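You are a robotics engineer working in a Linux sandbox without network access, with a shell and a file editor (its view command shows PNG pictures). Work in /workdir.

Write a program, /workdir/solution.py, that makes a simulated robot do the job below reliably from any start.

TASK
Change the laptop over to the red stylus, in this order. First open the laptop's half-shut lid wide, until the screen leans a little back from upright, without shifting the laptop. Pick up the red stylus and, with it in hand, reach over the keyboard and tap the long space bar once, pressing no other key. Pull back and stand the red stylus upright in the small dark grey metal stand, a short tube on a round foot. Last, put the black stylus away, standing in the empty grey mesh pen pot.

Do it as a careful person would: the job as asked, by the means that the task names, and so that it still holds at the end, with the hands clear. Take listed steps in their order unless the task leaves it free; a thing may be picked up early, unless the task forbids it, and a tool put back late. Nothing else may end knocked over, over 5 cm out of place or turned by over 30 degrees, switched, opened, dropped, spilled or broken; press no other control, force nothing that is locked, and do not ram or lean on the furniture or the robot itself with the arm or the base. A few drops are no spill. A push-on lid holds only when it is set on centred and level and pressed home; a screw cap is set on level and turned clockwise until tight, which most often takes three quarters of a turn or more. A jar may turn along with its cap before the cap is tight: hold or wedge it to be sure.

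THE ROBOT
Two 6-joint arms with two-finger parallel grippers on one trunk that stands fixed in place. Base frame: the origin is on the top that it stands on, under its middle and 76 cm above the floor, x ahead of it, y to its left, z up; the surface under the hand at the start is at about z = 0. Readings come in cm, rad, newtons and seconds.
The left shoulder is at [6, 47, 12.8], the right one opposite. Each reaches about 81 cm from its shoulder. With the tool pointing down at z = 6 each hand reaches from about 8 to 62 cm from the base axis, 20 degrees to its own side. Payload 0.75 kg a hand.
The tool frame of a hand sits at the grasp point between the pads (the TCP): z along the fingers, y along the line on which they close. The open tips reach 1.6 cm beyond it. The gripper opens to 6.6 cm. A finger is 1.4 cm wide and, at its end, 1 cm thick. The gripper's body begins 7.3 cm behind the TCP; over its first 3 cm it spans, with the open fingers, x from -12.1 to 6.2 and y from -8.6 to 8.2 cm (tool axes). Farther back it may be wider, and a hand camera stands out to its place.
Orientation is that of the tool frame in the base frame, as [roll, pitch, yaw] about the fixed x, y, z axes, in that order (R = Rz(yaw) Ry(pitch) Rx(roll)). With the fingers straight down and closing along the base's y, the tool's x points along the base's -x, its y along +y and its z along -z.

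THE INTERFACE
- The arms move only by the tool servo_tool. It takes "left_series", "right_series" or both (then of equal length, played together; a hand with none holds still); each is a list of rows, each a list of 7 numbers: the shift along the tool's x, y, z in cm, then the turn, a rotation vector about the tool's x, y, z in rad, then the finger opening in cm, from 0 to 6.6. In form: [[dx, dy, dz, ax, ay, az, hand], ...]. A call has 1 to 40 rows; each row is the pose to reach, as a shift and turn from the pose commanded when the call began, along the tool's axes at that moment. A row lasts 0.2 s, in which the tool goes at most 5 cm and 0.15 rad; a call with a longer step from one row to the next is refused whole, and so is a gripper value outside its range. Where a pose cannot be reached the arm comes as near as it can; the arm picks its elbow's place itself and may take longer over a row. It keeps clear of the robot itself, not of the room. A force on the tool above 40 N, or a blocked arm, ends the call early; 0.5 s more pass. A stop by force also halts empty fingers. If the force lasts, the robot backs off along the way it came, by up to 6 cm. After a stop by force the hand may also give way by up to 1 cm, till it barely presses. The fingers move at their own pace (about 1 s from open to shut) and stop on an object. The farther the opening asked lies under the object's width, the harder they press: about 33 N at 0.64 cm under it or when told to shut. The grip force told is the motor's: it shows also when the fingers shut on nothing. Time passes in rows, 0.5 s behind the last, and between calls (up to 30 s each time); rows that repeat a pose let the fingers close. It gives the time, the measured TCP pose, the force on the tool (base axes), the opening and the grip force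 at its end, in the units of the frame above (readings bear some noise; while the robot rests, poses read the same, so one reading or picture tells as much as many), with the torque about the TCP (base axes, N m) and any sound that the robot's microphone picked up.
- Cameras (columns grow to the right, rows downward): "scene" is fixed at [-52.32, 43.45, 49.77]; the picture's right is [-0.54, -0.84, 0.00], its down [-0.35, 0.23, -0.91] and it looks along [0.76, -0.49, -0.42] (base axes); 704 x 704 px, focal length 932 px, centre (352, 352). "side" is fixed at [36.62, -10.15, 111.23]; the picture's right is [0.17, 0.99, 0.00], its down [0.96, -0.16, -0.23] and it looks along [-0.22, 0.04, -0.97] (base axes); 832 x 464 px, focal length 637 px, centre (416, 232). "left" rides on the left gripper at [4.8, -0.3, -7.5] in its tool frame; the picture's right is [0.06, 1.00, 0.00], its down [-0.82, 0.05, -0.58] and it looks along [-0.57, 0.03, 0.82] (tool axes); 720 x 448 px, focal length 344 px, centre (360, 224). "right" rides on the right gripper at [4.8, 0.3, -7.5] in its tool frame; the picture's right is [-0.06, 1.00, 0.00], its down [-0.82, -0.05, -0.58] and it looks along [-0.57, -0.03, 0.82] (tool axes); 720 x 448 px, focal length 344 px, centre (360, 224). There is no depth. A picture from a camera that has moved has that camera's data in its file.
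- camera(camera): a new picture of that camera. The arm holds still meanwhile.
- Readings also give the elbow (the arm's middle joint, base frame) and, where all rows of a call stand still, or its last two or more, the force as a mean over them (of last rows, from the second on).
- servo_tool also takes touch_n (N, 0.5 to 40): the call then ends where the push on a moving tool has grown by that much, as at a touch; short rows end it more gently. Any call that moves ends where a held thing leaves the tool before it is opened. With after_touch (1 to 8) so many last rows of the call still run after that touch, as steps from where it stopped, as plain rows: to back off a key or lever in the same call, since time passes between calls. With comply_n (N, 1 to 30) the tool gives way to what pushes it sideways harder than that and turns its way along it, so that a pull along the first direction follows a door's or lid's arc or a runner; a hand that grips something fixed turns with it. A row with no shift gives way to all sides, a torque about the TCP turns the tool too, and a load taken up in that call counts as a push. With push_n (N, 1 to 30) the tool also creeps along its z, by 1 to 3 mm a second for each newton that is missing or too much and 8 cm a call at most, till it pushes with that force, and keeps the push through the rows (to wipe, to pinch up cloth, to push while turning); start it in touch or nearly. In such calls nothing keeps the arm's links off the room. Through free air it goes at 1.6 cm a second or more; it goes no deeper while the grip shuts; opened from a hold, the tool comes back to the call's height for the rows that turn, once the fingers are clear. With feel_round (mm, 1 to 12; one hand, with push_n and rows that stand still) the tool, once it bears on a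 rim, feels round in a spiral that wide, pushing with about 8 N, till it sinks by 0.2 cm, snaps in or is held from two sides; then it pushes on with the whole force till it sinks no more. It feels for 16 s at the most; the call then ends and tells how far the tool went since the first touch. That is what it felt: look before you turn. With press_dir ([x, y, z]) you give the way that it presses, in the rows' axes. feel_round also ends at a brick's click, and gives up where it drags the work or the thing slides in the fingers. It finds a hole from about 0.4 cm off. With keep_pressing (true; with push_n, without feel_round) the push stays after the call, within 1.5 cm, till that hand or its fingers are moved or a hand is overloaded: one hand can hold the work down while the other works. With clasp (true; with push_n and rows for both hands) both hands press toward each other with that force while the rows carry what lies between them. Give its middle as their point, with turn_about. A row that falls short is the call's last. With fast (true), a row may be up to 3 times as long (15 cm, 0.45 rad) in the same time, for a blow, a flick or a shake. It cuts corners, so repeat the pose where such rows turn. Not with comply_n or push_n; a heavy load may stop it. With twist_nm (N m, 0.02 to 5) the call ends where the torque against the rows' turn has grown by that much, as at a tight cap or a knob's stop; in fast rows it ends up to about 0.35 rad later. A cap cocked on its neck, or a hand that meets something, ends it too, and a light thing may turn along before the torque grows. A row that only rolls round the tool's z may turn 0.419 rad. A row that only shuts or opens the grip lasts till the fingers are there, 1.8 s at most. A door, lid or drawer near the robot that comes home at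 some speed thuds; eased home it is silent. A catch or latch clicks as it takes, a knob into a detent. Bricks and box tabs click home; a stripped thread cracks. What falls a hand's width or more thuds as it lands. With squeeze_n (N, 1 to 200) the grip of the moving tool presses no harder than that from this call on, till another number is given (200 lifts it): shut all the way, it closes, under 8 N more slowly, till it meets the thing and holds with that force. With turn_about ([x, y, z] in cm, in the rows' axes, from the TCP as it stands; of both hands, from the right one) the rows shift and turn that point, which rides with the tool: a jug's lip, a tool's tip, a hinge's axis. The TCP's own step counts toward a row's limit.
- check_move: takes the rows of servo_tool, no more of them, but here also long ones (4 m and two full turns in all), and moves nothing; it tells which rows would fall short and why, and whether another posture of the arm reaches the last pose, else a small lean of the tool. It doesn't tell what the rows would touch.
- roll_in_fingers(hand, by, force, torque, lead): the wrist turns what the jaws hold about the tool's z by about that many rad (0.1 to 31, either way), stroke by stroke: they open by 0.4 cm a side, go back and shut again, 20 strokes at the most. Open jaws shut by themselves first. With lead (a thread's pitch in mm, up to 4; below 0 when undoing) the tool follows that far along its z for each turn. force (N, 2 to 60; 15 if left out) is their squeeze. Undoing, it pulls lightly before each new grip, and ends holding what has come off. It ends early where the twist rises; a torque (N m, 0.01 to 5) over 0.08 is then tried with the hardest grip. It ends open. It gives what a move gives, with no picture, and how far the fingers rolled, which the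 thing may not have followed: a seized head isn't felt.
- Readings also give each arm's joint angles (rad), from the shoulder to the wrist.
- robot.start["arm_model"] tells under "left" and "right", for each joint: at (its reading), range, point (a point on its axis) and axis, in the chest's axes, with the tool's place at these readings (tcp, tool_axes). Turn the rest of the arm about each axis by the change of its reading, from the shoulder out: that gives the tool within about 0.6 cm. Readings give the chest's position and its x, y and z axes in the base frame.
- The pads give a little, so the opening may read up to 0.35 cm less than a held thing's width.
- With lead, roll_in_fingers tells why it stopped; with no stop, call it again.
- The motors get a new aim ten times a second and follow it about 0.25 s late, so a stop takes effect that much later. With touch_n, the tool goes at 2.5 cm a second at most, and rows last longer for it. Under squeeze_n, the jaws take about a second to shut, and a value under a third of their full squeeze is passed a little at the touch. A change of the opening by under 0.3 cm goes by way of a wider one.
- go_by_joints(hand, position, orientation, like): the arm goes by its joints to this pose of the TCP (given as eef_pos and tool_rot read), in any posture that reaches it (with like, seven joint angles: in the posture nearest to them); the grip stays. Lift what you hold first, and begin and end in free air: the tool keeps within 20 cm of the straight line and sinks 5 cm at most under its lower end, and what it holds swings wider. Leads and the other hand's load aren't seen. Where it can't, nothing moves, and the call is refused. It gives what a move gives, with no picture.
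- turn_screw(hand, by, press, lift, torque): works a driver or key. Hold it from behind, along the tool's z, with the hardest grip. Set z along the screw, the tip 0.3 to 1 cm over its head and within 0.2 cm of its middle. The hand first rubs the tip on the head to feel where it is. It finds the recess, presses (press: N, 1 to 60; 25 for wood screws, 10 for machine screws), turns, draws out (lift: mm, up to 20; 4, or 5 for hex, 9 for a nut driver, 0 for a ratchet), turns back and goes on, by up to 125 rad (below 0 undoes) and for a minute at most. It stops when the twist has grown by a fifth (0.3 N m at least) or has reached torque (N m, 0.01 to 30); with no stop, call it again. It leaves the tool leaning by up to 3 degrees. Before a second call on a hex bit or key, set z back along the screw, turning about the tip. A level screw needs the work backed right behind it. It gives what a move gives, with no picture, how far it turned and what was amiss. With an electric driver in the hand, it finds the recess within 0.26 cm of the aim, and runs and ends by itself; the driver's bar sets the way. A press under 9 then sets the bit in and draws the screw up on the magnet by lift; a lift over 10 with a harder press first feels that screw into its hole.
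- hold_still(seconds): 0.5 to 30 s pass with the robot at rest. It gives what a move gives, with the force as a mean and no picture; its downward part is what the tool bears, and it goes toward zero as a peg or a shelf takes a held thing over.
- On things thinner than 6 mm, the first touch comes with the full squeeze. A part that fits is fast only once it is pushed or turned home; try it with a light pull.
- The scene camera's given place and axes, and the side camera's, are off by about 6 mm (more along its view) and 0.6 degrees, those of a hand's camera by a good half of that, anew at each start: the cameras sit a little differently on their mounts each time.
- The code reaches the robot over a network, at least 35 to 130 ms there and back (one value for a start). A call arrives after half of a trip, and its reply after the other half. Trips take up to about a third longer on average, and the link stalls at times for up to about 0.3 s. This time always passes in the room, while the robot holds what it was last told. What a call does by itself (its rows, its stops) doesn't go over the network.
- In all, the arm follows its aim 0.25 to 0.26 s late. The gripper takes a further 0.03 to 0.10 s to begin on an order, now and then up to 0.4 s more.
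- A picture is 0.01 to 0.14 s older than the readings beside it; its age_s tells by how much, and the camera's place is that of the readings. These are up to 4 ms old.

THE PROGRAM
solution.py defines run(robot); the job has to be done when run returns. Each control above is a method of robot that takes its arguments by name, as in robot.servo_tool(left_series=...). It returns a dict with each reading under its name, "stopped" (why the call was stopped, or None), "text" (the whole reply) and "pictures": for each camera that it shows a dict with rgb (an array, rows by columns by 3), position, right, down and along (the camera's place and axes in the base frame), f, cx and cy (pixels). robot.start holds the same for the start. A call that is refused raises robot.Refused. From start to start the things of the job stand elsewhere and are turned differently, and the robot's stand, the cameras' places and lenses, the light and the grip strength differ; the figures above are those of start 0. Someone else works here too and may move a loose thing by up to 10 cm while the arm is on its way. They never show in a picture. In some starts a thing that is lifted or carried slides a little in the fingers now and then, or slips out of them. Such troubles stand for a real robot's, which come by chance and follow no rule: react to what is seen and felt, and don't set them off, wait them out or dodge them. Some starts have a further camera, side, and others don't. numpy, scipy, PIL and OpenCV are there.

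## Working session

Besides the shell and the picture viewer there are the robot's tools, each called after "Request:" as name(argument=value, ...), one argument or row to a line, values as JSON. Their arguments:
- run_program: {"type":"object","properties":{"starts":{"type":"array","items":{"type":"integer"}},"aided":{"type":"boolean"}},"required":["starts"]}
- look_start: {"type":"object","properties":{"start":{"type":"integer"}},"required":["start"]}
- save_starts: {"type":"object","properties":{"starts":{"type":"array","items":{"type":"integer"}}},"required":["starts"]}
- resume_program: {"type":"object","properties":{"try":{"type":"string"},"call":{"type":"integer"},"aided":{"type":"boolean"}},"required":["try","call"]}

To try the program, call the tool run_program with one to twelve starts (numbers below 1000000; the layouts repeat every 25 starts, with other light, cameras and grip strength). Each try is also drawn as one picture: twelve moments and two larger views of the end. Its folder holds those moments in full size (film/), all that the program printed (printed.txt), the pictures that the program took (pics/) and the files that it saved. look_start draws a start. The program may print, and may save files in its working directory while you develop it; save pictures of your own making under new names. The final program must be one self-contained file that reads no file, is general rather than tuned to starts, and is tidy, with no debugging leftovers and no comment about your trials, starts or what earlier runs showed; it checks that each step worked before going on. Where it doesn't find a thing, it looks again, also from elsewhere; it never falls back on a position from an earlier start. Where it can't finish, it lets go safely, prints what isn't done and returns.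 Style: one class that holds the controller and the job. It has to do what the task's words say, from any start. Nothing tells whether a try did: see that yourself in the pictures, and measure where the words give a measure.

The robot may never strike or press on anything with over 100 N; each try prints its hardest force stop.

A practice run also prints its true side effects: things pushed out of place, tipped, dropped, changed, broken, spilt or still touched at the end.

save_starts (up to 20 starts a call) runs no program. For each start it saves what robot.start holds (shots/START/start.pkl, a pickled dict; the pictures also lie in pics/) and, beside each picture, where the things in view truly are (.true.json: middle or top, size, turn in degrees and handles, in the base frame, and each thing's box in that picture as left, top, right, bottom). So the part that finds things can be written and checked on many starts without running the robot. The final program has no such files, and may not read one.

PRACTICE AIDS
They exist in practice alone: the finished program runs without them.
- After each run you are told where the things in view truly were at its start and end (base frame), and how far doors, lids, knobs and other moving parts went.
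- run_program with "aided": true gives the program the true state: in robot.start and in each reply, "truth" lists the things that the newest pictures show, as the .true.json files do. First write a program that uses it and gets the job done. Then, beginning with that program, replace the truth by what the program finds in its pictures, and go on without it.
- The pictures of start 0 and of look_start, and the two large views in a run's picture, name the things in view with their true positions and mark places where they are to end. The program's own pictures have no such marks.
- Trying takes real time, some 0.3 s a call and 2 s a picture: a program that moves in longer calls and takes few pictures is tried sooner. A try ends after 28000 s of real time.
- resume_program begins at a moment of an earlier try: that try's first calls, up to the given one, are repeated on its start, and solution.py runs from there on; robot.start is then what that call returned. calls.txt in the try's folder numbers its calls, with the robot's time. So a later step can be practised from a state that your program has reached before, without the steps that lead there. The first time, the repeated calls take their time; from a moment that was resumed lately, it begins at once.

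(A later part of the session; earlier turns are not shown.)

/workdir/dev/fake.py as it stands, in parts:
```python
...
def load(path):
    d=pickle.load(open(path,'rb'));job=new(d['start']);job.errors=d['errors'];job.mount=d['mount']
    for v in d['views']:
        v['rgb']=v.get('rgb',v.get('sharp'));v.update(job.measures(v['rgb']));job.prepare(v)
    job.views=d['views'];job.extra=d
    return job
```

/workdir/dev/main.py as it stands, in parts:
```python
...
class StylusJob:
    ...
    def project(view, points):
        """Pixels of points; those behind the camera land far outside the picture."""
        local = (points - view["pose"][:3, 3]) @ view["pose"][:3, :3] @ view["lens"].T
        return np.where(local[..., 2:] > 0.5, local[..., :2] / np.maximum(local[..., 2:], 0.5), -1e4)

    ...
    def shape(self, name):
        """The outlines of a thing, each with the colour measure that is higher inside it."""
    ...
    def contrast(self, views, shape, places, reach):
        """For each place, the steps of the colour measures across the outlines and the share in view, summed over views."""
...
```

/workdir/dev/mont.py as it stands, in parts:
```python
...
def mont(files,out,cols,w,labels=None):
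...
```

Request:
run_program(
  starts=[0,9,17,2],
)

```text
start 0: the program ran to its end; ended at 307 s after 233 calls; force stops 0; side effects: none; picture: runs/014_start0/film.png
truly, at the start (base frame, cm): laptop lid middle [42.2, 10.2, 7.8], turned to 35.0 degrees (shut 0.0, open 105.0); stylus middle [15.1, 8.8, 0.5], turned -160.0 degrees; space bar middle [39.5, 12.3, 1.1], slid to -0.0 (shut 0.0, open 0.1); stylus stand top [21.6, -3.0, 0.8], turned 25.0 degrees; stylus middle [9.6, 26.5, 0.5], turned -135.0 degrees; pens top [38.0, -28.2, 0.4], turned 24.0 degrees; mug middle [33.0, -46.0, 5.3], turned 115.0 degrees; coaster middle [33.8, -47.6, 0.3], turned -90.0 degrees; left alt key middle [39.0, 18.0, 1.1], slid to -0.0 (shut 0.0, open 0.1); fn key middle [38.8, 19.9, 1.1], slid to -0.0 (shut 0.0, open 0.1); trackpad middle [33.5, 9.4, 0.8], slid to -0.0 (shut 0.0, open 0.1); left ctrl key middle [38.6, 22.3, 1.1], slid to -0.0 (shut 0.0, open 0.1); letter x key middle [41.0, 16.8, 1.1], slid to -0.0 (shut 0.0, open 0.1); letter z key middle [40.9, 18.7, 1.1], slid to -0.0 (shut 0.0, open 0.1); letter c key middle [41.2, 14.9, 1.1], slid to -0.0 (shut 0.0, open 0.1); left shift key middle [40.6, 21.8, 1.1], slid to -0.0 (shut 0.0, open 0.1)
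truly, at the end (base frame, cm): laptop lid middle [54.2, 11.2, 11.7], turned to 104.1 degrees (shut 0.0, open 105.0); stylus middle [22.1, -2.8, 6.8], turned -12.0 degrees; space bar middle [39.5, 12.3, 1.1], slid to -0.0 (shut 0.0, open 0.1); stylus stand top [21.6, -2.9, 0.8], turned 26.0 degrees; stylus middle [40.1, -28.2, 6.3], turned -4.0 degrees; pens top [38.0, -28.2, 0.4], turned 24.0 degrees; mug middle [33.0, -46.0, 5.3], turned 115.0 degrees; coaster middle [33.8, -47.6, 0.3], turned -90.0 degrees; charging plug middle [30.0, 52.6, 0.4], turned -180.0 degrees; teaspoon middle [35.0, -55.5, 0.7], turned -6.0 degrees; pen pot middle [38.0, -28.2, 4.9], turned 24.0 degrees; charging cord middle [22.3, 58.4, 0.2]; memory card middle [19.2, -36.5, 0.1], turned -20.0 degrees; sticky notes middle [46.0, -52.0, 0.5], turned -76.0 degrees; lid middle [53.0, -76.0, 21.0], turned -90.0 degrees; kitchen timer dial middle [38.0, -73.0, 4.8], turned to 0.0 degrees (shut 0.0, open 355.0)
truly, parts that move: laptop lid turns from 0 (shut) to 105 (open) degrees: 35 at the start, 35 to 104.1 on the way, 104.1 at the end; space bar slides from 0 (shut) to 1 (open) mm: -0 at the start, -0 to -0 on the way, -0 at the end; left alt key slides from 0 (shut) to 1 (open) mm: -0 at the start, -0 to -0 on the way, -0 at the end; fn key slides from 0 (shut) to 1 (open) mm: -0 at the start, -0 to -0 on the way, -0 at the end; trackpad slides from 0 (shut) to 1 (open) mm: -0 at the start, -0 to -0 on the way, -0 at the end; left ctrl key slides from 0 (shut) to 1 (open) mm: -0 at the start, -0 to -0 on the way, -0 at the end; letter x key slides from 0 (shut) to 1 (open) mm: -0 at the start, -0 to -0 on the way, -0 at the end; letter z key slides from 0 (shut) to 1 (open) mm: -0 at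 the start, -0 to -0 on the way, -0 at the end
All steps are done.

start 9: the program ran to its end; ended at 827 s after 759 calls; force stops 0; side effects: none; picture: runs/014_start9/film.png
truly, at the start (base frame, cm): laptop lid middle [42.2, 15.2, 7.8], turned to 35.0 degrees (shut 0.0, open 105.0); stylus middle [12.0, 9.5, 0.5], turned 64.0 degrees; space bar middle [39.5, 17.3, 1.1], slid to -0.0 (shut 0.0, open 0.1); stylus stand top [9.4, -10.2, 0.8], turned -141.0 degrees; stylus middle [16.8, 38.5, 0.5], turned 21.0 degrees; pens top [34.6, -13.6, 0.4], turned -74.0 degrees; mug middle [33.0, -41.0, 5.3], turned 115.0 degrees; coaster middle [33.8, -42.6, 0.3], turned -90.0 degrees; teaspoon middle [35.0, -50.5, 0.7], turned -6.0 degrees; trackpad middle [33.5, 14.4, 0.8], slid to -0.0 (shut 0.0, open 0.1); fn key middle [38.8, 24.9, 1.1], slid to -0.0 (shut 0.0, open 0.1); left alt key middle [39.0, 23.0, 1.1], slid to -0.0 (shut 0.0, open 0.1); left ctrl key middle [38.6, 27.3, 1.1], slid to -0.0 (shut 0.0, open 0.1); letter z key middle [40.9, 23.7, 1.1], slid to -0.0 (shut 0.0, open 0.1); left shift key middle [40.6, 26.8, 1.1], slid to -0.0 (shut 0.0, open 0.1); letter x key middle [41.0, 21.8, 1.1], slid to -0.0 (shut 0.0, open 0.1)
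truly, at the end (base frame, cm): laptop lid middle [54.2, 16.2, 11.7], turned to 103.9 degrees (shut 0.0, open 105.0); stylus middle [9.7, -10.4, 6.9], turned 11.0 degrees; space bar middle [39.5, 17.3, 1.1], slid to -0.0 (shut 0.0, open 0.1); stylus stand top [9.4, -10.2, 0.8], turned -141.0 degrees; stylus middle [34.5, -15.5, 6.1], turned -98.0 degrees; pens top [34.6, -13.6, 0.4], turned -74.0 degrees; mug middle [33.0, -41.0, 5.3], turned 115.0 degrees; coaster middle [33.8, -42.6, 0.3], turned -90.0 degrees; teaspoon middle [35.0, -50.5, 0.7], turned -6.0 degrees; charging plug middle [30.0, 57.6, 0.4], turned -180.0 degrees; kitchen timer dial middle [38.0, -68.0, 4.8], turned to 0.0 degrees (shut 0.0, open 355.0); sticky notes middle [46.0, -47.0, 0.5], turned -76.0 degrees; charging cord middle [22.3, 63.4, 0.2]; memory card middle [19.2, -31.5, 0.1], turned -20.0 degrees; kitchen timer middle [38.0, -68.0, 1.7], turned -100.0 degrees; notebook middle [18.0, -65.0, 0.7], turned -98.0 degrees
truly, parts that move: laptop lid turns from 0 (shut) to 105 (open) degrees: 35 at the start, 35 to 103.9 on the way, 103.9 at the end; space bar slides from 0 (shut) to 1 (open) mm: -0 at the start, -0 to -0 on the way, -0 at the end; trackpad slides from 0 (shut) to 1 (open) mm: -0 at the start, -0 to -0 on the way, -0 at the end; fn key slides from 0 (shut) to 1 (open) mm: -0 at the start, -0 to -0 on the way, -0 at the end; left alt key slides from 0 (shut) to 1 (open) mm: -0 at the start, -0 to -0 on the way, -0 at the end; left ctrl key slides from 0 (shut) to 1 (open) mm: -0 at the start, -0 to -0 on the way, -0 at the end; letter z key slides from 0 (shut) to 1 (open) mm: -0 at the start, -0 to -0 on the way, -0 at the end; left shift key slides from 0 (shut) to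 1 (open) mm: -0 at the start, -0 to -0 on the way, -0 at the end
Trying to put the black stylus in the pen pot: the black stylus isn't seen to stand in the pen pot.
Trying to put the black stylus in the pen pot: the black stylus can't be found.
Trying to put the black stylus in the pen pot: the black stylus can't be found.
Trying to put the black stylus in the pen pot: the black stylus can't be found.
Trying to put the black stylus in the pen pot: the black stylus can't be found.
Trying to put the black stylus in the pen pot: the black stylus can't be found.
Trying to put the black stylus in the pen pot: the black stylus can't be found.
Not done: put the black stylus in the pen pot.

start 17: the program ran to its end; ended at 293 s after 226 calls; force stops 0; side effects: none; picture: runs/014_start17/film.png
truly, at the start (base frame, cm): laptop lid middle [52.2, 10.2, 7.8], turned to 35.0 degrees (shut 0.0, open 105.0); stylus middle [18.4, 1.1, 0.5], turned 33.0 degrees; space bar middle [49.5, 12.3, 1.1], slid to -0.0 (shut 0.0, open 0.1); stylus stand top [29.1, -8.0, 0.8], turned -51.0 degrees; stylus middle [20.0, 20.6, 0.5], turned 72.0 degrees; pens top [49.3, -25.2, 0.4], turned -34.0 degrees; stylus stand middle [29.1, -8.0, 2.5], turned -51.0 degrees; computer mouse middle [22.5, -26.0, 1.9], turned 6.0 degrees; trackpad middle [43.5, 9.4, 0.8], slid to -0.0 (shut 0.0, open 0.1); left ctrl key middle [48.6, 22.3, 1.1], slid to -0.0 (shut 0.0, open 0.1); fn key middle [48.8, 19.9, 1.1], slid to -0.0 (shut 0.0, open 0.1); left alt key middle [49.0, 18.0, 1.1], slid to -0.0 (shut 0.0, open 0.1); pen pot middle [49.3, -25.2, 4.9], turned -34.0 degrees; right arrow key middle [50.3, -2.9, 1.1], slid to -0.0 (shut 0.0, open 0.1); laptop middle [50.0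, 10.0, 0.7], turned -85.0 degrees; right alt key middle [50.0, 6.6, 1.1], slid to -0.0 (shut 0.0, open 0.1)
truly, at the end (base frame, cm): laptop lid middle [64.3, 11.2, 11.6], turned to 104.3 degrees (shut 0.0, open 105.0); stylus middle [29.5, -7.7, 6.9], turned 53.0 degrees; space bar middle [49.5, 12.3, 1.1], slid to -0.0 (shut 0.0, open 0.1); stylus stand top [29.1, -8.0, 0.8], turned -51.0 degrees; stylus middle [50.8, -23.6, 6.3], turned 35.0 degrees; pens top [49.3, -25.2, 0.4], turned -34.0 degrees; mug middle [43.0, -46.0, 5.3], turned 115.0 degrees; memory card middle [29.2, -36.5, 0.1], turned -20.0 degrees; charging plug middle [40.0, 52.6, 0.4], turned 180.0 degrees; charging cord middle [32.3, 58.4, 0.2]; coaster middle [43.7, -47.6, 0.3], turned -90.0 degrees; teaspoon middle [45.0, -55.5, 0.7], turned -6.0 degrees; computer mouse middle [22.5, -26.0, 1.9], turned 6.0 degrees; notebook middle [28.0, -70.0, 0.7], turned -98.0 degrees; power bank middle [26.5, 72.0, 1.2], turned -90.0 degrees; pen pot middle [49.3, -25.2, 4.9], turned -34.0 degrees
truly, parts that move: laptop lid turns from 0 (shut) to 105 (open) degrees: 35 at the start, 35 to 104.3 on the way, 104.3 at the end; space bar slides from 0 (shut) to 1 (open) mm: -0 at the start, -0 to -0 on the way, -0 at the end; trackpad slides from 0 (shut) to 1 (open) mm: -0 at the start, -0 to -0 on the way, -0 at the end; left ctrl key slides from 0 (shut) to 1 (open) mm: -0 at the start, -0 to -0 on the way, -0 at the end; fn key slides from 0 (shut) to 1 (open) mm: -0 at the start, -0 to -0 on the way, -0 at the end; left alt key slides from 0 (shut) to 1 (open) mm: -0 at the start, -0 to -0 on the way, -0 at the end; right arrow key slides from 0 (shut) to 1 (open) mm: -0 at the start, -0 to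 -0 on the way, -0 at the end; right alt key slides from 0 (shut) to 1 (open) mm: -0 at the start, -0 to -0 on the way, -0 at the end
All steps are done.

start 2: the program ran to its end; ended at 368 s after 313 calls; force stops 0; side effects: none; picture: runs/014_start2/film.png
truly, at the start (base frame, cm): laptop lid middle [42.2, 15.2, 7.8], turned to 35.0 degrees (shut 0.0, open 105.0); stylus middle [10.3, 3.2, 0.5], turned -72.0 degrees; space bar middle [39.5, 17.3, 1.1], slid to -0.0 (shut 0.0, open 0.1); stylus stand top [28.7, -9.2, 0.8], turned -82.0 degrees; stylus middle [15.8, 28.1, 0.5], turned -69.0 degrees; pens top [40.1, -25.5, 0.4], turned 113.0 degrees; mug middle [33.0, -41.0, 5.3], turned 115.0 degrees; coaster middle [33.8, -42.6, 0.3], turned -90.0 degrees; teaspoon middle [35.0, -50.5, 0.7], turned -6.0 degrees; trackpad middle [33.5, 14.4, 0.8], slid to -0.0 (shut 0.0, open 0.1); left alt key middle [39.0, 23.0, 1.1], slid to -0.0 (shut 0.0, open 0.1); fn key middle [38.8, 24.9, 1.1], slid to -0.0 (shut 0.0, open 0.1); letter x key middle [41.0, 21.8, 1.1], slid to -0.0 (shut 0.0, open 0.1); letter c key middle [41.2, 19.9, 1.1], slid to -0.0 (shut 0.0, open 0.1); left ctrl key middle [38.6, 27.3, 1.1], slid to -0.0 (shut 0.0, open 0.1); letter z key middle [40.9, 23.7, 1.1], slid to -0.0 (shut 0.0, open 0.1)
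truly, at the end (base frame, cm): laptop lid middle [54.1, 16.2, 11.7], turned to 103.6 degrees (shut 0.0, open 105.0); stylus middle [28.6, -8.9, 6.9], turned 154.0 degrees; space bar middle [39.5, 17.3, 1.1], slid to -0.0 (shut 0.0, open 0.1); stylus stand top [28.7, -9.2, 0.8], turned -82.0 degrees; stylus middle [42.2, -25.6, 6.3], turned -6.0 degrees; pens top [40.1, -25.5, 0.4], turned 113.0 degrees; mug middle [33.0, -41.0, 5.3], turned 115.0 degrees; coaster middle [33.8, -42.6, 0.3], turned -90.0 degrees; teaspoon middle [35.0, -50.5, 0.7], turned -6.0 degrees; charging plug middle [30.0, 57.6, 0.4], turned -180.0 degrees; lid middle [53.0, -71.0, 21.0], turned -90.0 degrees; kitchen timer dial middle [38.0, -68.0, 4.8], turned to 0.0 degrees (shut 0.0, open 355.0); sticky notes middle [46.0, -47.0, 0.5], turned -76.0 degrees; charging cord middle [22.3, 63.4, 0.2]; pen pot middle [40.1, -25.5, 4.9], turned 113.0 degrees; memory card middle [19.2, -31.5, 0.1], turned -20.0 degrees
truly, parts that move: laptop lid turns from 0 (shut) to 105 (open) degrees: 35 at the start, 35 to 103.6 on the way, 103.6 at the end; space bar slides from 0 (shut) to 1 (open) mm: -0 at the start, -0 to -0 on the way, -0 at the end; trackpad slides from 0 (shut) to 1 (open) mm: -0 at the start, -0 to -0 on the way, -0 at the end; left alt key slides from 0 (shut) to 1 (open) mm: -0 at the start, -0 to -0 on the way, -0 at the end; fn key slides from 0 (shut) to 1 (open) mm: -0 at the start, -0 to -0 on the way, -0 at the end; letter x key slides from 0 (shut) to 1 (open) mm: -0 at the start, -0 to -0 on the way, -0 at the end; letter c key slides from 0 (shut) to 1 (open) mm: -0 at the start, -0 to -0 on the way, -0 at the end; left ctrl key slides from 0 (shut) to 1 (open) mm: -0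 at the start, -0 to -0 on the way, -0 at the end
All steps are done.
```

```bash
cd /workdir && cat runs/014_start0/log.txt; echo; head -90 runs/014_start9/log.txt
```

```text
   0  survey
  84   calibrate -> 0.0008
  84  find laptop v0,1,2,3 -> True [40.62  9.37  4.56] [0.31]
  84  find red v0,1,2,3 -> True [15.5   8.66 20.28] [0.64]
  84  find black v0,1,2,3 -> True [10.16 26.27 44.51] [0.54]
  84  find stand v0,1,2,3 -> True [22.11 -3.35] [0.46, 0.15]
  84  find pot v0,1,2,3 -> True [ 38.4  -28.81] [0.75, 0.13]
  84  measure_lid v0,1,2,3 |shade| -> True 34.8 [0.17]
  84  open_lid
  84   push_lid
 122    approach . -> push_lid 1.00/1.00 left
 124    grip left . -> w 0.00
 151   measure_lid v19,20 shade -> True 104.0 [0.3]
 151  tap_space_bar
 151   bring red laptop tap_ways stand_ways
 151    pick red .
 157     approach . -> pick 8.60/8.60 right tip [-5.54  0.    4.06] dir [-0.91  0.    0.42]
 158     find red v21 [15.5   8.66  0.35] -> True [15.41  8.61 19.8 ] [0.76]
 162     find red v22 [15.41  8.61  0.35] -> True [15.42  8.61 19.85] [0.75, 0.7]
 166     grip right . -> w 0.82
 168     measure_held v23 -> True [ 0.14 -0.03 -0.03  0.39  0.12] q0.59
 173    approach . -> line_up 1.00/1.00 right 82
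 174    measure_held v24 -> True [ 0.1  -0.   -0.03 -0.09  0.35] q0.41
 174    find laptop v24 [40.62  9.37  0.08] -> True [40.58  9.37  4.98] [0.58]
 174    find laptop v24 [40.58  9.37  0.09] -> True [40.58  9.37  4.98] [0.58]
 180    measure_held v25 -> True [ 0.06  0.01 -0.04 -0.1  -0.27] q0.35
 180    find laptop v25 [40.58  9.37  0.09] -> True [40.47  9.71  4.81] [0.68]
 180    find laptop v24,25 [40.47  9.71  0.08] -> True [40.5   9.87  4.89] [0.6]
 184   note v -> stopped None heard click by ['<genexpr>', 'play', 'glide', 'tap_space_bar', 'w', 'run']
 185  stow red stand stand_ways
 185   bring red stand stand_ways
 193    approach . -> line_up 0.70/0.70 right 124
 194    measure_held v26 -> True [ 0.06 -0.02 -0.03 -1.5   0.2 ] q0.62
 194    find stand v26 [22.11 -3.35] -> True [22.21 -3.29] [0.57, 0.16]
 194    find stand v26 [22.21 -3.29] -> True [22.23 -3.28] [0.57, 0.15]
 201    measure_held v27 -> True [ 0.02  0.01 -0.02 -0.18 -0.04] q0.60
 201    find stand v27 [22.23 -3.28] -> True [22.16 -3.25] [0.38, 0.07]
 201    find stand v26,27 [22.16 -3.25] -> True [22.19 -3.26] [0.46, 0.09]
 217   stands_in red stand v28 -> True 0.6150326778491338
 217  stow black pot pot_ways
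 217   bring black pot pot_ways
 217    pick black .
 226     approach . -> pick 0.95/0.95 left tip [-5.54  0.    4.06] dir [-0.91  0.    0.42]
 227     find black v29 [10.16 26.27  0.78] -> True [10.17 26.28 44.8 ] [0.77]
 231     find black v30 [10.17 26.28  0.78] -> True [10.17 26.25 44.7 ] [0.75]
 235     grip left . -> w 0.83
 238     measure_held v31 -> True [ 0.   -0.01  0.04  0.    0.41] q0.56
 238    lay left .
 246     approach . -> lay 5.44/5.44 left [14.   20.    1.05]
 247     measure_held v32 -> True [ 0.02 -0.01 -0.   -0.01  0.12] q0.58
 255    pick black .
 264     approach . -> pick 3.74/3.74 right tip [-4.68  0.    5.62] dir [-0.77  0.    0.64]
 265     find black v33 [14.34 19.9   1.05] -> True [14.06 19.93 59.93] [0.77]
 269     find black v34 [14.06 19.93  1.05] -> True [13.97 19.83 59.85] [0.8]
 272     grip right . -> w 0.81
 275     measure_held v35 -> True [ 0.08 -0.04  0.01  0.3   0.07] q0.43
 282    approach . -> line_up -0.03/-0.03 right 346
 283    measure_held v36 -> True [-0.01  0.03 -0.12  0.52 -0.39] q0.43
 283    find pot v36 [ 38.4  -28.81] -> True [ 38.24 -28.66] [0.92, 0.91]
 283    find pot v36 [ 38.24 -28.66] -> True [ 38.24 -28.66] [0.92, 0.91]
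 288    measure_held v37 -> True [ 0.11 -0.01 -0.03 -0.13  0.2 ] q0.37
 288    find pot v37 [ 38.24 -28.66] -> True [ 38.33 -28.93] [0.73]
 288    find pot v36,37 [ 38.33 -28.93] -> True [ 38.33 -28.65] [0.68, 0.65]
 303   stands_in black pot v38 -> True 0.41764706497391063
 303  let_go
 307  real 505

   0  survey
  85   calibrate -> 0.0008
  85  find laptop v0,1,2,3 -> True [39.72 15.19  5.31] [0.26]
  85  find red v0,1,2,3 -> True [ 12.05   9.67 244.12] [0.61]
  85  find black v0,1,2,3 -> True [ 16.71  38.51 201.03] [0.58]
  85  find stand v0,1,2,3 -> True [  9.19 -10.05] [0.5, 0.09]
  85  find pot v0,1,2,3 -> True [ 34.55 -13.29] [0.62, 0.21]
  85  measure_lid v0,1,2,3 |shade| -> True 34.8 [0.14]
  85  open_lid
  85   push_lid
 123    approach . -> push_lid 1.00/1.00 left
 125    grip left . -> w 0.00
 152   measure_lid v19,20 shade -> True 103.7 [0.26]
 152  tap_space_bar
 152   bring red laptop tap_ways stand_ways
 152    pick red .
 156     approach . -> pick 8.82/8.82 left tip [-5.3  0.   4.6] dir [-0.87  0.    0.5 ]
 157     find red v21 [12.05  9.67  4.26] -> True [ 12.06   9.63 243.88] [0.76]
 161     find red v22 [12.06  9.63  4.26] -> True [ 11.64   8.79 243.79] [0.74]
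 164     grip left . -> w 0.82
 167     measure_held v23 -> True [-0.72  0.   -0.06 -0.64  0.03] q0.57
 172    approach . -> line_up 1.00/1.00 left 31
 173    measure_held v24 -> True [ 0.18  0.01 -0.03 -0.24 -0.34] q0.49
 173    find laptop v24 [39.72 15.19  0.09] -> True [39.52 16.05  5.17] [0.41]
 173    find laptop v24 [39.52 16.05  0.09] -> True [39.52 16.06  5.19] [0.41]
 178    measure_held v25 -> True [ 0.08  0.02 -0.05 -0.34  0.44] q0.48
 178    find laptop v25 [39.52 16.06  0.09] -> True [39.54 16.57  4.67] [0.68]
 178    find laptop v24,25 [39.54 16.57  0.08] -> True [39.56 15.96  4.88] [0.8, 0.5]
 182   note v -> stopped None heard click by ['<genexpr>', 'play', 'glide', 'tap_space_bar', 'w', 'run']
 184  stow red stand stand_ways
 184   bring red stand stand_ways
 186    approach . -> line_up 0.76/0.76 left 15
 187    measure_held v26 -> True [ 0.19 -0.02 -0.03 -0.59 -0.1 ] q0.54
 187    find stand v26 [  9.19 -10.05] -> True [  9.1  -10.06] [0.65, 0.2]
 187    find stand v26 [  9.1  -10.06] -> True [  9.1  -10.06] [0.66, 0.2]
 193    measure_held v27 -> True [ 0.06 -0.   -0.05 -0.18  0.07] q0.56
 193    find stand v27 [  9.1  -10.06] -> True [ 9.26 -9.96] [0.55, 0.15]
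 193    find stand v26,27 [ 9.26 -9.96] -> True [  9.18 -10.02] [0.59, 0.2]
 207   stands_in red stand v28 -> True 0.635947705556949
 207  stow black pot pot_ways
 207   bring black pot pot_ways
 207    pick black .
 207      check left hand would fall short: row 1 (row 1: the arm would meet the robot's body; short by 2.7 cm and 0.175 rad; no clear p
 207      check left hand would fall short: row 1 (row 1: the arm would meet the robot's body; short by 2.9 cm and 0.175 rad; no clear p
 207      check left hand would fall short: row 1 (row 1: the arm would meet the robot's body; short by 2.4 cm and 0.157 rad; no clear p
 207      check left hand would fall short: row 1 (row 1: the arm would meet the robot's body; short by 3.2 cm and 0.209 rad; no clear p
 207      check left hand would fall short: row 1 (row 1: the arm would meet the robot's body; short by 3.3 cm and 0.209 rad; no clear p
 207      check left hand would fall short: row 1 (row 1: the arm would meet the robot's body; short by 3.4 cm and 0.052 rad; no clear p
 215     approach . -> pick -7.09/3.05 left tip [-8.78  0.    7.76] dir [-0.82  0.    0.57]
 216     find black v29 [16.71 38.51  3.51] -> True [ 16.63  38.44 201.14] [0.65]
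 220     find black v30 [16.63 38.44  3.51] -> True [ 16.68  38.46 200.97] [0.68]
 223     grip left . -> w 1.22
 226     measure_held v31 -> True [ 0.07  0.13 -0.01  0.36 -1.61] q0.37
 226    lay left .
 233     approach . -> lay 5.21/5.21 left [10.   16.    3.67]
 234     measure_held v32 -> True [ 0.01  0.07 -0.01 -0.02 -0.46] q0.43
 241    pick black .
 243     approach . -> pick 3.51/3.51 left tip [-5.01  0.    5.12] dir [-0.82  0.    0.57]
 246     find black v33 [ 9.71 16.26 -2.62] -> True [ 10.06  15.94 210.3 ] [0.76]
 250     find black v34 [10.06 15.94  3.67] -> True [ 10.15  15.96 210.46] [0.77, 0.73]
 253     grip left . -> w 0.80
 256     measure_held v35 -> True [ 0.16 -0.   -0.11  0.69  0.01] q0.53
 259    approach . -> line_up -0.43/-0.43 left 218
 260    measure_held v36 -> True [ 0.07  0.01 -0.03 -0.06  0.12] q0.48
 260    find pot v36 [ 34.55 -13.29] -> True [ 34.58 -13.38] [0.78, 0.15]
 260    find pot v36 [ 34.58 -13.38] -> True [ 34.58 -13.38] [0.79, 0.15]
 267    measure_held v37 -> True [ 0.09  0.   -0.04 -0.34 -0.06] q0.40
 267    find pot v37 [ 34.58 -13.38] -> False [ 34.58 -13.38] [0.3, 0.07]
 269    search pot
 280     find pot v38,39 [ 34.58 -13.38] -> True [ 34.42 -13.39] [0.47, 0.43]
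 287    approach . -> line_up -0.39/-0.39 left 263
 288    measure_held v40 -> True [ 0.11 -0.01 -0.01  0.61  0.11] q0.52
 288    find pot v40 [ 34.42 -13.39] -> True [ 34.58 -13.24] [0.74, 0.21]
 288    find pot v40 [ 34.58 -13.24] -> True [ 34.59 -13.27] [0.75, 0.21]
 295    measure_held v41 -> True [-0.    0.01 -0.   -0.09 -0.07] q0.43
 295    find pot v41 [ 34.59 -13.27] -> True [ 34.22 -13.46] [0.41, 0.2]
 295    find pot v40,41 [ 34.22 -13.46] -> True [ 34.57 -13.22] [0.7, 0.64]
 309   stands_in black pot v42 -> False 0.36993464765449363
 317   stands_in black pot v43 -> False 0.35333479510160487
 321   stands_in black pot v44 -> False 0.322499426627683
 325  !! stow RuntimeError("the black stylus isn't seen to stand in the pen pot")
 325  search black
 333   find black v46,47 [ 34.51 -13.27   2.44] -> False [ 34.51 -13.27 140.04] [0.09]
 338   find black v46,47,48 [ 34.51 -13.27   2.44] -> False [ 34.51 -13.27 140.04] [0.24, 0.09]
 402   find black v46,47,48,49 -> False [ 34.51 -13.27 140.04] []
 402  !! search RuntimeError("the black stylus can't be found")
 402  search black
 414   find black v67,68 [ 34.51 -13.27   2.44] -> False [ 34.51 -13.27 140.04] [0.13, 0.09]
 422   find black v67,68,69 [ 34.51 -13.27   2.44] -> False [ 34.51 -13.27 140.04] [0.16, 0.11]
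 485   find black v67,68,69,70 -> False [ 34.51 -13.27 140.04] []
```

```bash
cd /workdir/dev && cat mont.py; cat > sv.py <<'EOF'
# sv.py run cols w n1 n2 ... : shows views by number
import sys,pickle,numpy as np
sys.path.insert(0,'/workdir/dev')
from mont import mont
d=pickle.load(open('/workdir/runs/%s/steps.pkl'%sys.argv[1],'rb'))
vs=[d['views'][int(n)] for n in sys.argv[4:]]
mont([np.ascontiguousarray(v['rgb'][...,::-1]) for v in vs],'/tmp/a.png',int(sys.argv[2]),int(sys.argv[3]),[v.get('tag','') for v in vs])
EOF
python3 sv.py 014_start9 3 600 22 24 25 37 41 42 43 44 45
```

```text
import sys,cv2,numpy as np
def mont(files,out,cols,w,labels=None):
    ims=[]
    for i,f in enumerate(files):
        im=cv2.imread(f) if isinstance(f,str) else f
        if im is None: continue
        im=cv2.resize(im,(w,int(im.shape[0]*w/im.shape[1])),interpolation=cv2.INTER_AREA if w<im.shape[1] else cv2.INTER_CUBIC)
        cv2.putText(im,str(labels[i]) if labels else str(i),(3,14),0,0.5,(255,255,0),1)
        ims.append(im)
    h=max(i.shape[0] for i in ims)
    ims=[np.pad(i,((0,h-i.shape[0]),(0,0),(0,0))) for i in ims]
    while len(ims)%cols: ims.append(ims[0]*0)
    cv2.imwrite(out,np.vstack([np.hstack(ims[i:i+cols]) for i in range(0,len(ims),cols)]))
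if __name__=='__main__':
    import os
    mont(sys.argv[4:],sys.argv[1],int(sys.argv[2]),int(sys.argv[3]),[os.path.basename(f)[:-4] if 'shots' not in f else f.split('/')[1] for f in sys.argv[4:]])
```

View /tmp/a.png

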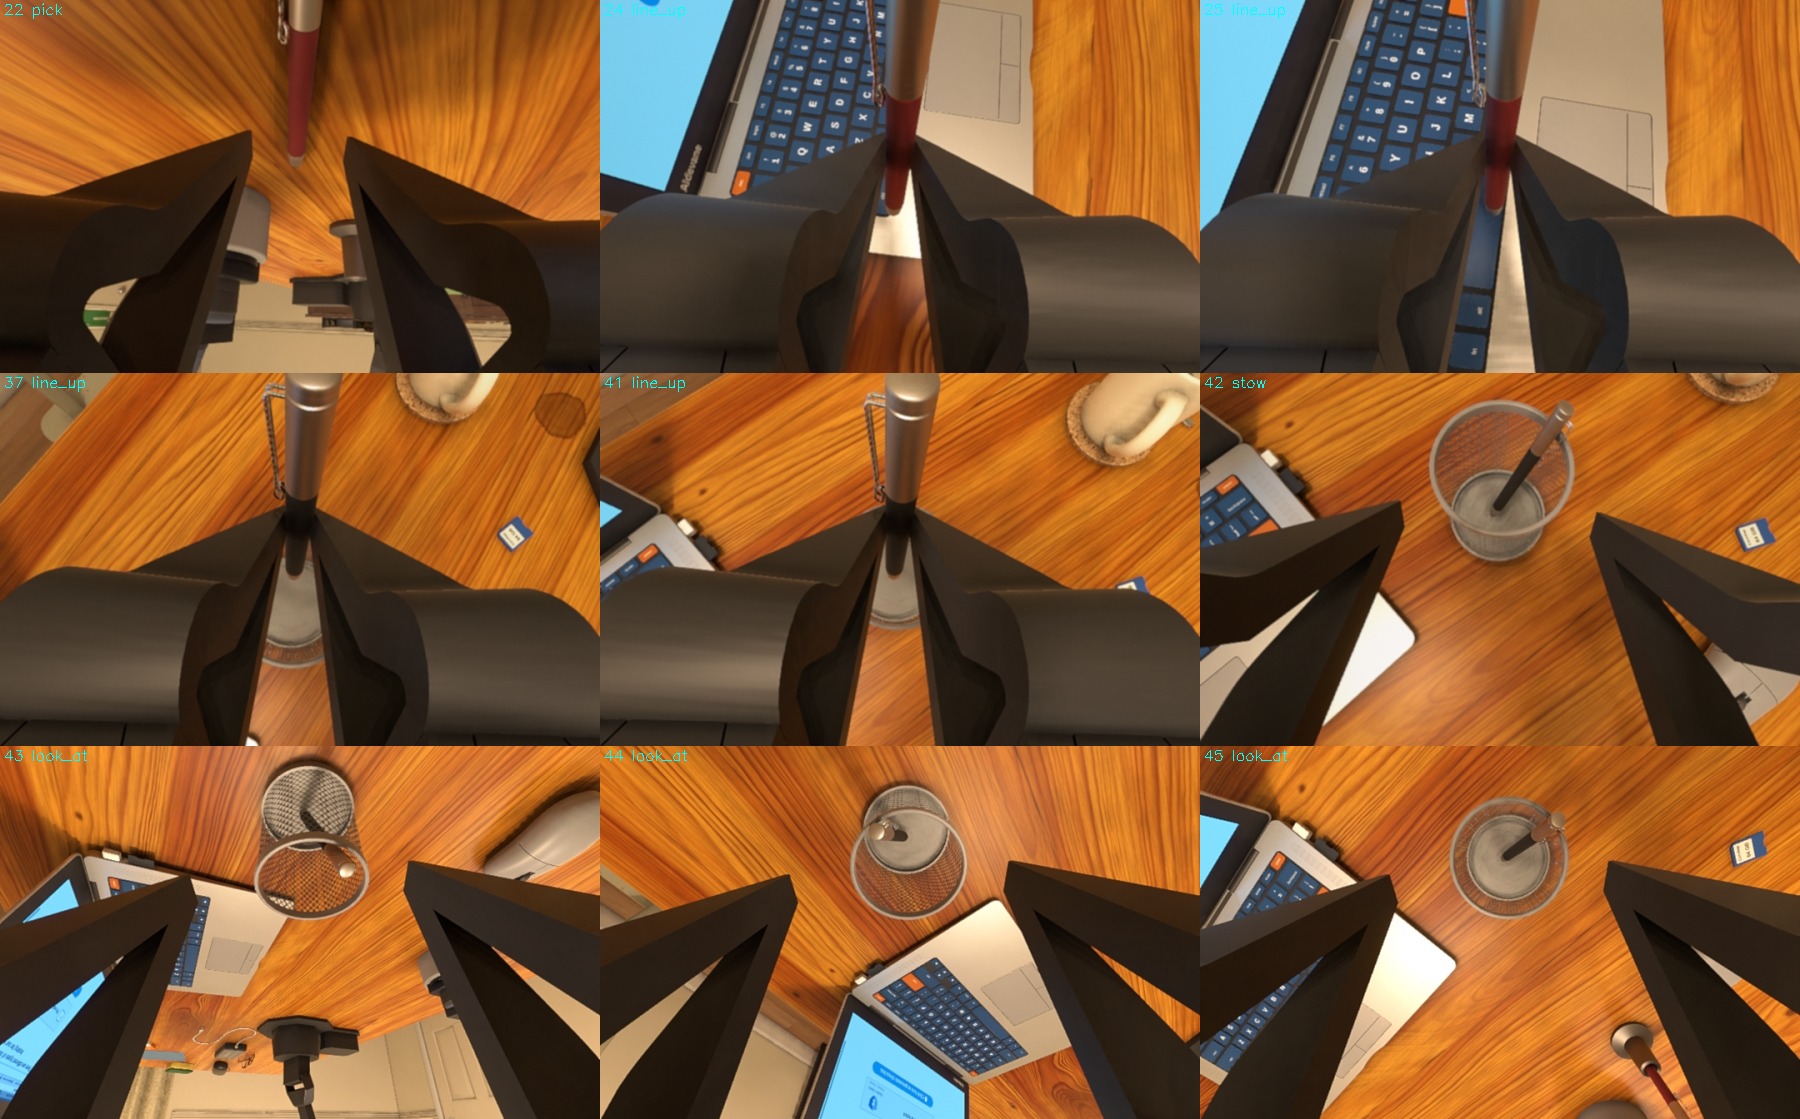

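```bash
cd /workdir && cat > dev/brief.sh <<'EOF'
#!/bin/bash
# prints the log without the routine lines
for d in "$@"; do echo "== $d"; grep -v -E "^ *[0-9]+ +(survey|open_lid|push_lid|tap_space_bar|let_go|bring .*)$|grip .* w 0.00" runs/$d/log.txt | sed -E 's/ +/ /g; s/\[ /[/g; s/ -> True//; s/ by \[.*//' ; done
EOF
chmod +x dev/brief.sh; dev/brief.sh 014_start17 014_start2 | cut -c1-130
```

```text
== 014_start17
 85 calibrate -> 0.0009
 85 find laptop v0,1,2,3 [49.85 10.32 6.02] [0.38]
 85 find red v0,1,2,3 [18.57 0.86 213.91] [0.59]
 85 find black v0,1,2,3 [19.97 20.55 253.41] [0.52]
 85 find stand v0,1,2,3 [29.26 -7.9 ] [0.46, 0.12]
 85 find pot v0,1,2,3 [49.72 -24.78] [0.75, 0.13]
 85 measure_lid v0,1,2,3 |shade| 34.7 [0.1]
 123 approach . -> push_lid 1.00/1.00 left
 125 grip left . -> w 0.01
 150 measure_lid v19,20 shade 104.0 [0.31]
 150 pick red .
 154 approach . -> pick 8.82/8.82 left tip [-5.3 0. 4.6] dir [-0.87 0. 0.5 ]
 155 find red v21 [18.57 0.86 3.73] [18.52 0.84 214.3 ] [0.77]
 158 find red v22 [18.52 0.84 3.74] [17.91 0.42 214.39] [0.74]
 162 grip left . -> w 0.78
 165 measure_held v23 [-0.63 0.02 -0.05 -0.22 0.12] q0.53
 170 approach . -> line_up 1.00/1.00 left 31
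 171 measure_held v24 [-0.06 -0.01 -0.08 -1.59 -0.55] q0.48
 171 find laptop v24 [49.85 10.32 0.11] [49.73 9.69 5.64] [0.41]
 171 find laptop v24 [49.73 9.69 0.1 ] [49.72 9.75 5.62] [0.35]
 177 measure_held v25 [0.08 0.03 -0.05 -0.36 0.39] q0.44
 177 find laptop v25 [49.72 9.75 0.1 ] [49.8 9.81 4.97] [0.72]
 177 find laptop v24,25 [49.8 9.81 0.09] [49.72 9.85 5.42] [0.77, 0.56]
 181 note v -> stopped None heard click
 182 stow red stand stand_ways
 184 approach . -> line_up 0.70/0.70 left 49
 185 measure_held v26 [0.07 -0.02 -0.05 -0.29 -0.3 ] q0.51
 185 find stand v26 [29.26 -7.9 ] [29.11 -8.08] [0.62, 0.3]
 185 find stand v26 [29.11 -8.08] [29.11 -8.08] [0.62, 0.3]
 191 measure_held v27 [0. 0.01 -0. -0.09 -0.07] q0.54
 191 find stand v27 [29.11 -8.08] [29.17 -7.97] [0.54, 0.21]
 191 find stand v26,27 [29.17 -7.97] [29.11 -8.03] [0.56, 0.25]
 204 stands_in red stand v28 0.6954248361289501
 204 stow black pot pot_ways
 204 pick black .
 209 approach . -> pick 1.00/1.00 left tip [-5.3 0. 4.6] dir [-0.87 0. 0.5 ]
 210 find black v29 [19.97 20.55 4.42] [19.9 20.38 253.42] [0.76]
 214 find black v30 [19.9 20.38 4.42] [19.74 19.71 252.96] [0.76, 0.75]
 217 grip left . -> w 0.80
 220 measure_held v31 [-0.74 0.02 -0.04 -0.07 -0.12] q0.53
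 220 lay left .
 234 approach . -> lay 5.44/5.44 left [26. 16. 1.05]
 235 measure_held v32 [0.02 0.01 -0.03 -0.04 -0.18] q0.52
 242 pick black .
 251 approach . -> pick 3.74/3.74 right tip [-4.68 0. 5.62] dir [-0.77 0. 0.64]
 252 find black v33 [26.07 16.04 1.05] [26.03 15.89 59.85] [0.78, 0.28]
 255 find black v34 [26.03 15.89 1.04] [26.35 16.47 59.74] [0.78, 0.77]
 259 grip right . -> w 0.84
 262 measure_held v35 [-0.72 -0. -0.03 0.54 -0.75] q0.40
 267 approach . -> line_up -0.30/-0.30 right 455
 268 measure_held v36 [0.67 0.02 -0.03 0.13 -0.36] q0.46
 268 find pot v36 [49.72 -24.78] [49.53 -24.83] [0.35]
 268 find pot v36 [49.53 -24.83] [49.53 -24.83] [0.35]
 274 measure_held v37 [-1.56 -0.01 0.03 -4.75 0.86] q0.41
 274 find pot v37 [49.53 -24.83] [49.74 -24.96] [0.75]
 274 find pot v36,37 [49.74 -24.96] [49.74 -24.89] [0.52]
 290 stands_in black pot v38 0.5150326869140068
 294 real 482
== 014_start2
 81 calibrate -> 0.0008
 81 find laptop v0,1,2,3 [40.31 14.71 4.99] [0.25]
 81 find red v0,1,2,3 [10.44 2.78 107.86] [0.62]
 81 find black v0,1,2,3 [15.98 27.65 110.93] [0.49, 0.4]
 81 find stand v0,1,2,3 [29.06 -9.4 ] [0.48, 0.13]
 81 find pot v0,1,2,3 [40.5 -25.75] [0.71, 0.2]
 81 measure_lid v0,1,2,3 |shade| 34.9 [0.14]
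 118 approach . -> push_lid 1.00/1.00 left
 147 measure_lid v19,20 shade 103.2 [0.28]
 147 pick red .
 149 check right hand would fall short: row 1 (row 1: the arm would meet the robot's body; short by 0.6 cm and 0.017 rad; no clear
 149 check right hand would fall short: row 1 (row 1: the arm would meet the robot's body; short by 0.7 cm and 0.017 rad; no clear
 149 check right hand would fall short: row 1 (row 1: the arm would meet the robot's body; short by 0.4 cm and 0.017 rad; no clear
 149 check right hand would fall short: row 1 (row 1: the arm would meet the robot's body; short by 0.9 cm and 0.017 rad; no clear
 152 approach . -> pick -7.05/8.30 right tip [-8.78 0. 7.76] dir [-0.82 0. 0.57]
 153 find red v21 [10.44 2.78 1.88] [10.34 3.05 107.81] [0.76]
 157 find red v22 [10.34 3.05 1.88] [10.36 3.02 107.85] [0.77]
 160 grip right . -> w 1.23
 163 measure_held v23 [0.36 0.17 0.02 -0.3 0.02] q0.43
 163 lay right .
 168 approach . -> lay 10.52/10.52 right [10. 12. 2.62]
 169 measure_held v24 [0.07 0.04 -0.01 -0.04 -0.29] q0.45
 177 pick red .
 185 approach . -> pick 8.82/8.82 left tip [-5.3 0. 4.6] dir [-0.87 0. 0.5 ]
 186 find red v25 [9.91 12. 2.62] [10.34 11.66 150.09] [0.63]
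 190 find red v26 [10.34 11.66 2.62] [9.54 12.13 149.53] [0.54, 0.53]
 193 grip left . -> w 0.82
 196 measure_held v27 [-0.98 -0.04 0.03 -0.24 0.62] q0.54
 202 approach . -> line_up 1.00/1.00 left 31
 203 measure_held v28 [0.01 0.01 -0.02 -0.41 -0.34] q0.46
 203 find laptop v28 [40.31 14.71 0.09] [40.19 14.72 5.01] [0.39]
 203 find laptop v28 [40.19 14.72 0.09] [40.19 14.72 5.04] [0.39]
 208 measure_held v29 [0.06 0.03 -0.04 -0.09 0.28] q0.44
 208 find laptop v29 [40.19 14.72 0.09] [40.2 14.94 4.49] [0.68]
 208 find laptop v28,29 [40.2 14.94 0.08] [40.1 15.99 4.61] [0.77, 0.6]
 212 note v -> stopped None heard click
 214 stow red stand stand_ways
 221 approach . -> line_up 0.70/0.70 left 82
 222 measure_held v30 [-0.03 -0.04 0.02 -1.37 -0.13] q0.61
 222 find stand v30 [29.06 -9.4 ] [29.24 -9.46] [0.67, 0.14]
 222 find stand v30 [29.24 -9.46] [29.24 -9.46] [0.67, 0.15]
 229 measure_held v31 [0.01 0. -0. -0.07 -0.09] q0.54
 229 find stand v31 [29.24 -9.46] [29.12 -9.35] [0.49, 0.29]
 229 find stand v30,31 [29.12 -9.35] [29.18 -9.43] [0.59, 0.13]
 242 stands_in red stand v32 0.619934627165397
 242 stow black pot pot_ways
 242 pick black .
 247 approach . -> pick 0.70/0.70 left tip [6.16 -0. -0.83] dir [0.94 -0. -0.34]
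 248 find black v33 [15.98 27.65 1.94] [15.99 27.63 111.11] [0.71]
 252 find black v34 [15.99 27.63 1.94] [16.44 26.34 111.03] [0.65]
 255 grip left . -> w 1.17
 258 measure_held v35 -> False tip [6.16 -0. -0.83] dir [0.94 -0. -0.34]
 258 lay left .
 266 approach . -> lay 5.44/5.44 left [18. 20. 1.57]
 267 measure_held v36 -> False tip [6.16 -0. -0.83] dir [0.94 -0. -0.34]
 273 pick black .
 281 approach . -> pick 3.74/3.74 right tip [-4.68 0. 5.62] dir [-0.77 0. 0.64]
 284 find black v37 [17.48 19.95 1.56] [17.75 21.51 89.78] [0.74, 0.74]
 288 find black v38 [17.75 21.51 1.57] [17.77 22.38 89.86] [0.78, 0.77]
 291 grip right . -> w 0.82
 294 measure_held v39 [-0.15 -0.02 -0.03 2.65 -0.45] q0.44
 299 approach . -> line_up -0.06/-0.06 right 454
 300 measure_held v40 [-0.01 0.01 -0.04 -0.35 -0.02] q0.44
 300 find pot v40 [40.5 -25.75] -> False [40.5 -25.75] [0.11]
 300 search pot
 313 find pot v41,42 [40.5 -25.75] [40.4 -25.8] [0.77, 0.3]
 321 approach . -> line_up -0.07/-0.07 right 454
 322 measure_held v43 [0.03 0. -0.01 -0.07 -0.01] q0.46
 322 find pot v43 [40.4 -25.8] -> False [40.4 -25.8] [0.12]
 322 search pot
 333 find pot v44,45 [40.4 -25.8] [40.41 -25.79] [0.76, 0.28]
 342 approach . -> line_up -0.06/-0.06 right 346
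 343 measure_held v46 [0.05 -0.01 -0.01 -0.13 0.04] q0.44
 343 find pot v46 [40.41 -25.79] [40.29 -25.59] [0.62, 0.19]
 343 find pot v46 [40.29 -25.59] [40.29 -25.59] [0.62, 0.21]
 348 measure_held v47 [-0.85 0.01 -0.03 -2.78 0.22] q0.38
 348 find pot v47 [40.29 -25.59] [40.35 -25.88] [0.71]
 348 find pot v46,47 [40.35 -25.88] [40.27 -25.69] [0.53, 0.19]
 365 stands_in black pot v48 0.4339869370063146
 368 real 606
```

```bash
cd /workdir/dev && cat > r3.py <<'EOF'
from fake import *
job=load('../runs/014_start9/steps.pkl');job.lid=1.8
v=job.views[22];good=np.array([12.06,9.63,np.radians(243.88)])
sh=job.shape('red')
d=np.array([np.cos(good[2]),np.sin(good[2]),0])
for s in np.arange(-1.5,1.6,0.15):
    p=(good+s*d)[None]
    print('%.2f'%s,*['%.3f/%.2f'%tuple(x[0] for x in job.contrast([v],[q],p,r)) for q in sh for r in(0.1,0.4)])
im=[]
for k in('rgb','dark','grey'):
    a=v[k] if k=='rgb' else np.dstack([v[k]]*3)
    a=cv2.resize(np.ascontiguousarray(a[:240,260:460,::-1]),None,fx=3,fy=3)
    for s,c in((0,(0,255,0)),(0.94,(255,0,255))):
        pts=job.project(v,sh[0][0]((good+s*d)[None],v['pose'][:3,3])[0][0])
        for p in pts: cv2.circle(a,tuple(((p-[260,0]+.5)*3).astype(int).tolist()),2,c,-1)
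    im.append(a)
cv2.imwrite('/tmp/a.png',np.hstack(im))
EOF
python3 r3.py
```

```text
-1.50 0.489/0.83 0.544/0.83 0.616/0.83 0.593/0.83
-1.35 0.486/0.83 0.560/0.83 0.618/0.83 0.585/0.83
-1.20 0.477/0.83 0.565/0.83 0.620/0.83 0.637/0.83
-1.05 0.471/0.83 0.592/0.83 0.651/0.83 0.627/0.83
-0.90 0.483/0.92 0.633/0.83 0.617/0.92 0.627/0.83
-0.75 0.557/1.00 0.666/0.83 0.621/1.00 0.632/0.83
-0.60 0.568/1.00 0.730/0.96 0.622/1.00 0.629/0.96
-0.45 0.581/1.00 0.789/1.00 0.626/1.00 0.634/1.00
-0.30 0.625/1.00 0.840/1.00 0.626/1.00 0.676/1.00
-0.15 0.721/1.00 0.862/1.00 0.662/1.00 0.694/1.00
-0.00 0.709/1.00 0.873/1.00 0.662/1.00 0.718/1.00
0.15 0.604/1.00 0.892/1.00 0.666/1.00 0.774/1.00
0.30 0.583/1.00 0.881/1.00 0.669/1.00 0.830/1.00
0.45 0.577/1.00 0.810/1.00 0.676/1.00 0.833/1.00
0.60 0.576/1.00 0.772/1.00 0.696/1.00 0.833/1.00
0.75 0.585/1.00 0.723/1.00 0.738/1.00 0.833/1.00
0.90 0.607/1.00 0.685/1.00 0.783/1.00 0.832/1.00
1.05 0.602/1.00 0.673/1.00 0.759/1.00 0.829/1.00
1.20 0.574/1.00 0.681/1.00 0.691/1.00 0.824/1.00
1.35 0.538/1.00 0.682/1.00 0.636/1.00 0.817/1.00
1.50 0.514/1.00 0.673/1.00 0.620/1.00 0.804/1.00
```

View /tmp/a.png

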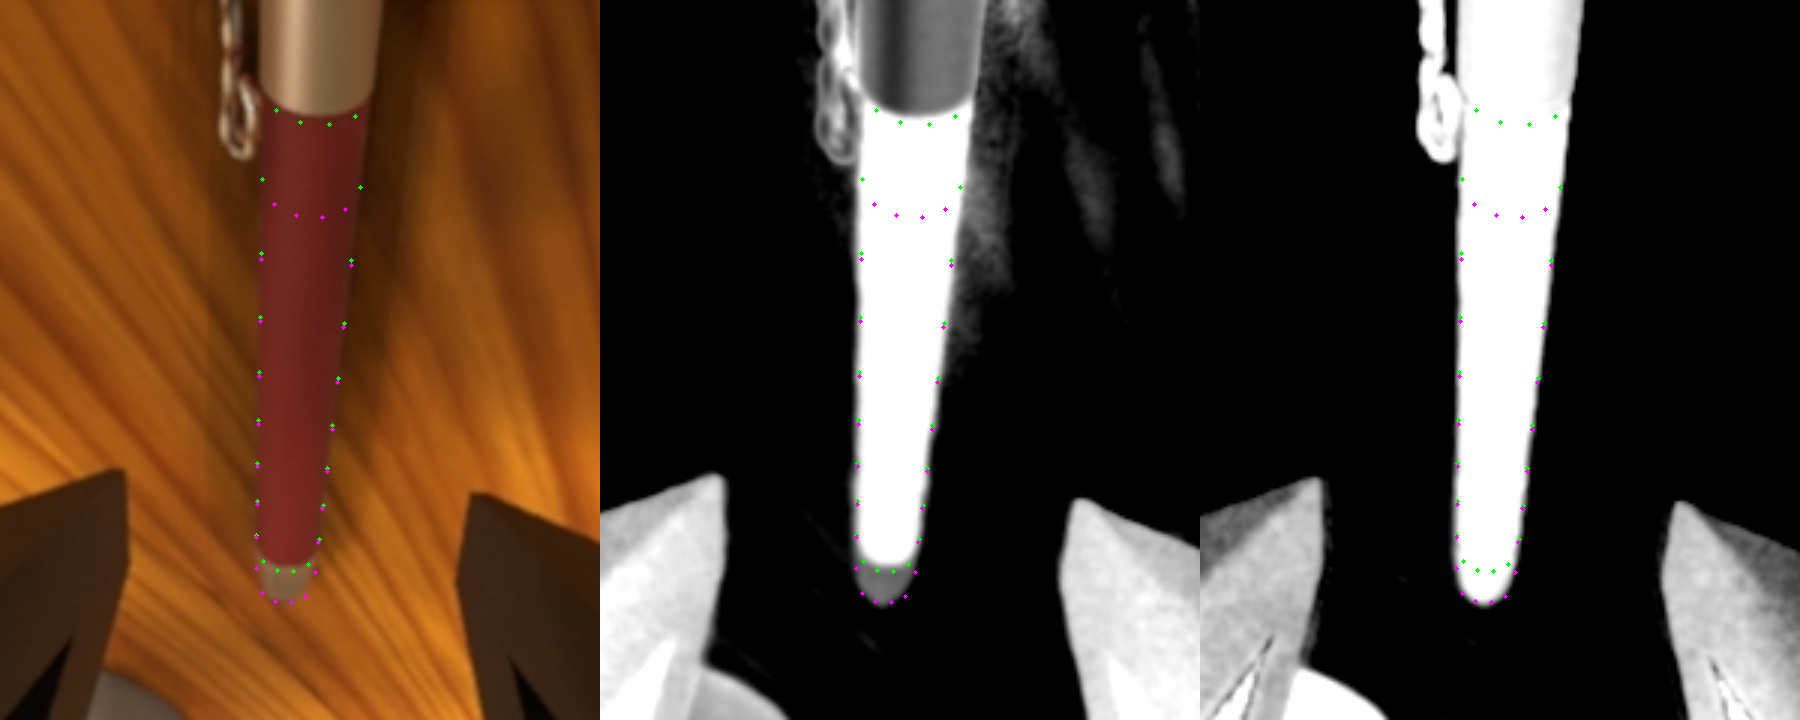

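```bash
cd /workdir/dev && cat > sv.py <<'EOF'
# sv.py cols w run:n,n,n run:n ... : shows views by number
import sys,pickle,numpy as np
sys.path.insert(0,'/workdir/dev')
from mont import mont
vs=[];tags=[]
for a in sys.argv[3:]:
    r,ns=a.split(':')
    d=pickle.load(open('/workdir/runs/%s/steps.pkl'%r,'rb'))
    for n in ns.split(','):
        v=d['views'][int(n)];vs.append(np.ascontiguousarray(v['rgb'][...,::-1]));tags.append(r+' '+v.get('tag',''))
mont(vs,'/tmp/a.png',int(sys.argv[1]),int(sys.argv[2]),tags)
EOF
python3 sv.py 3 600 014_start17:35,36,37 014_start2:26,34,35,40,46,47
```

```text
(no output)
```

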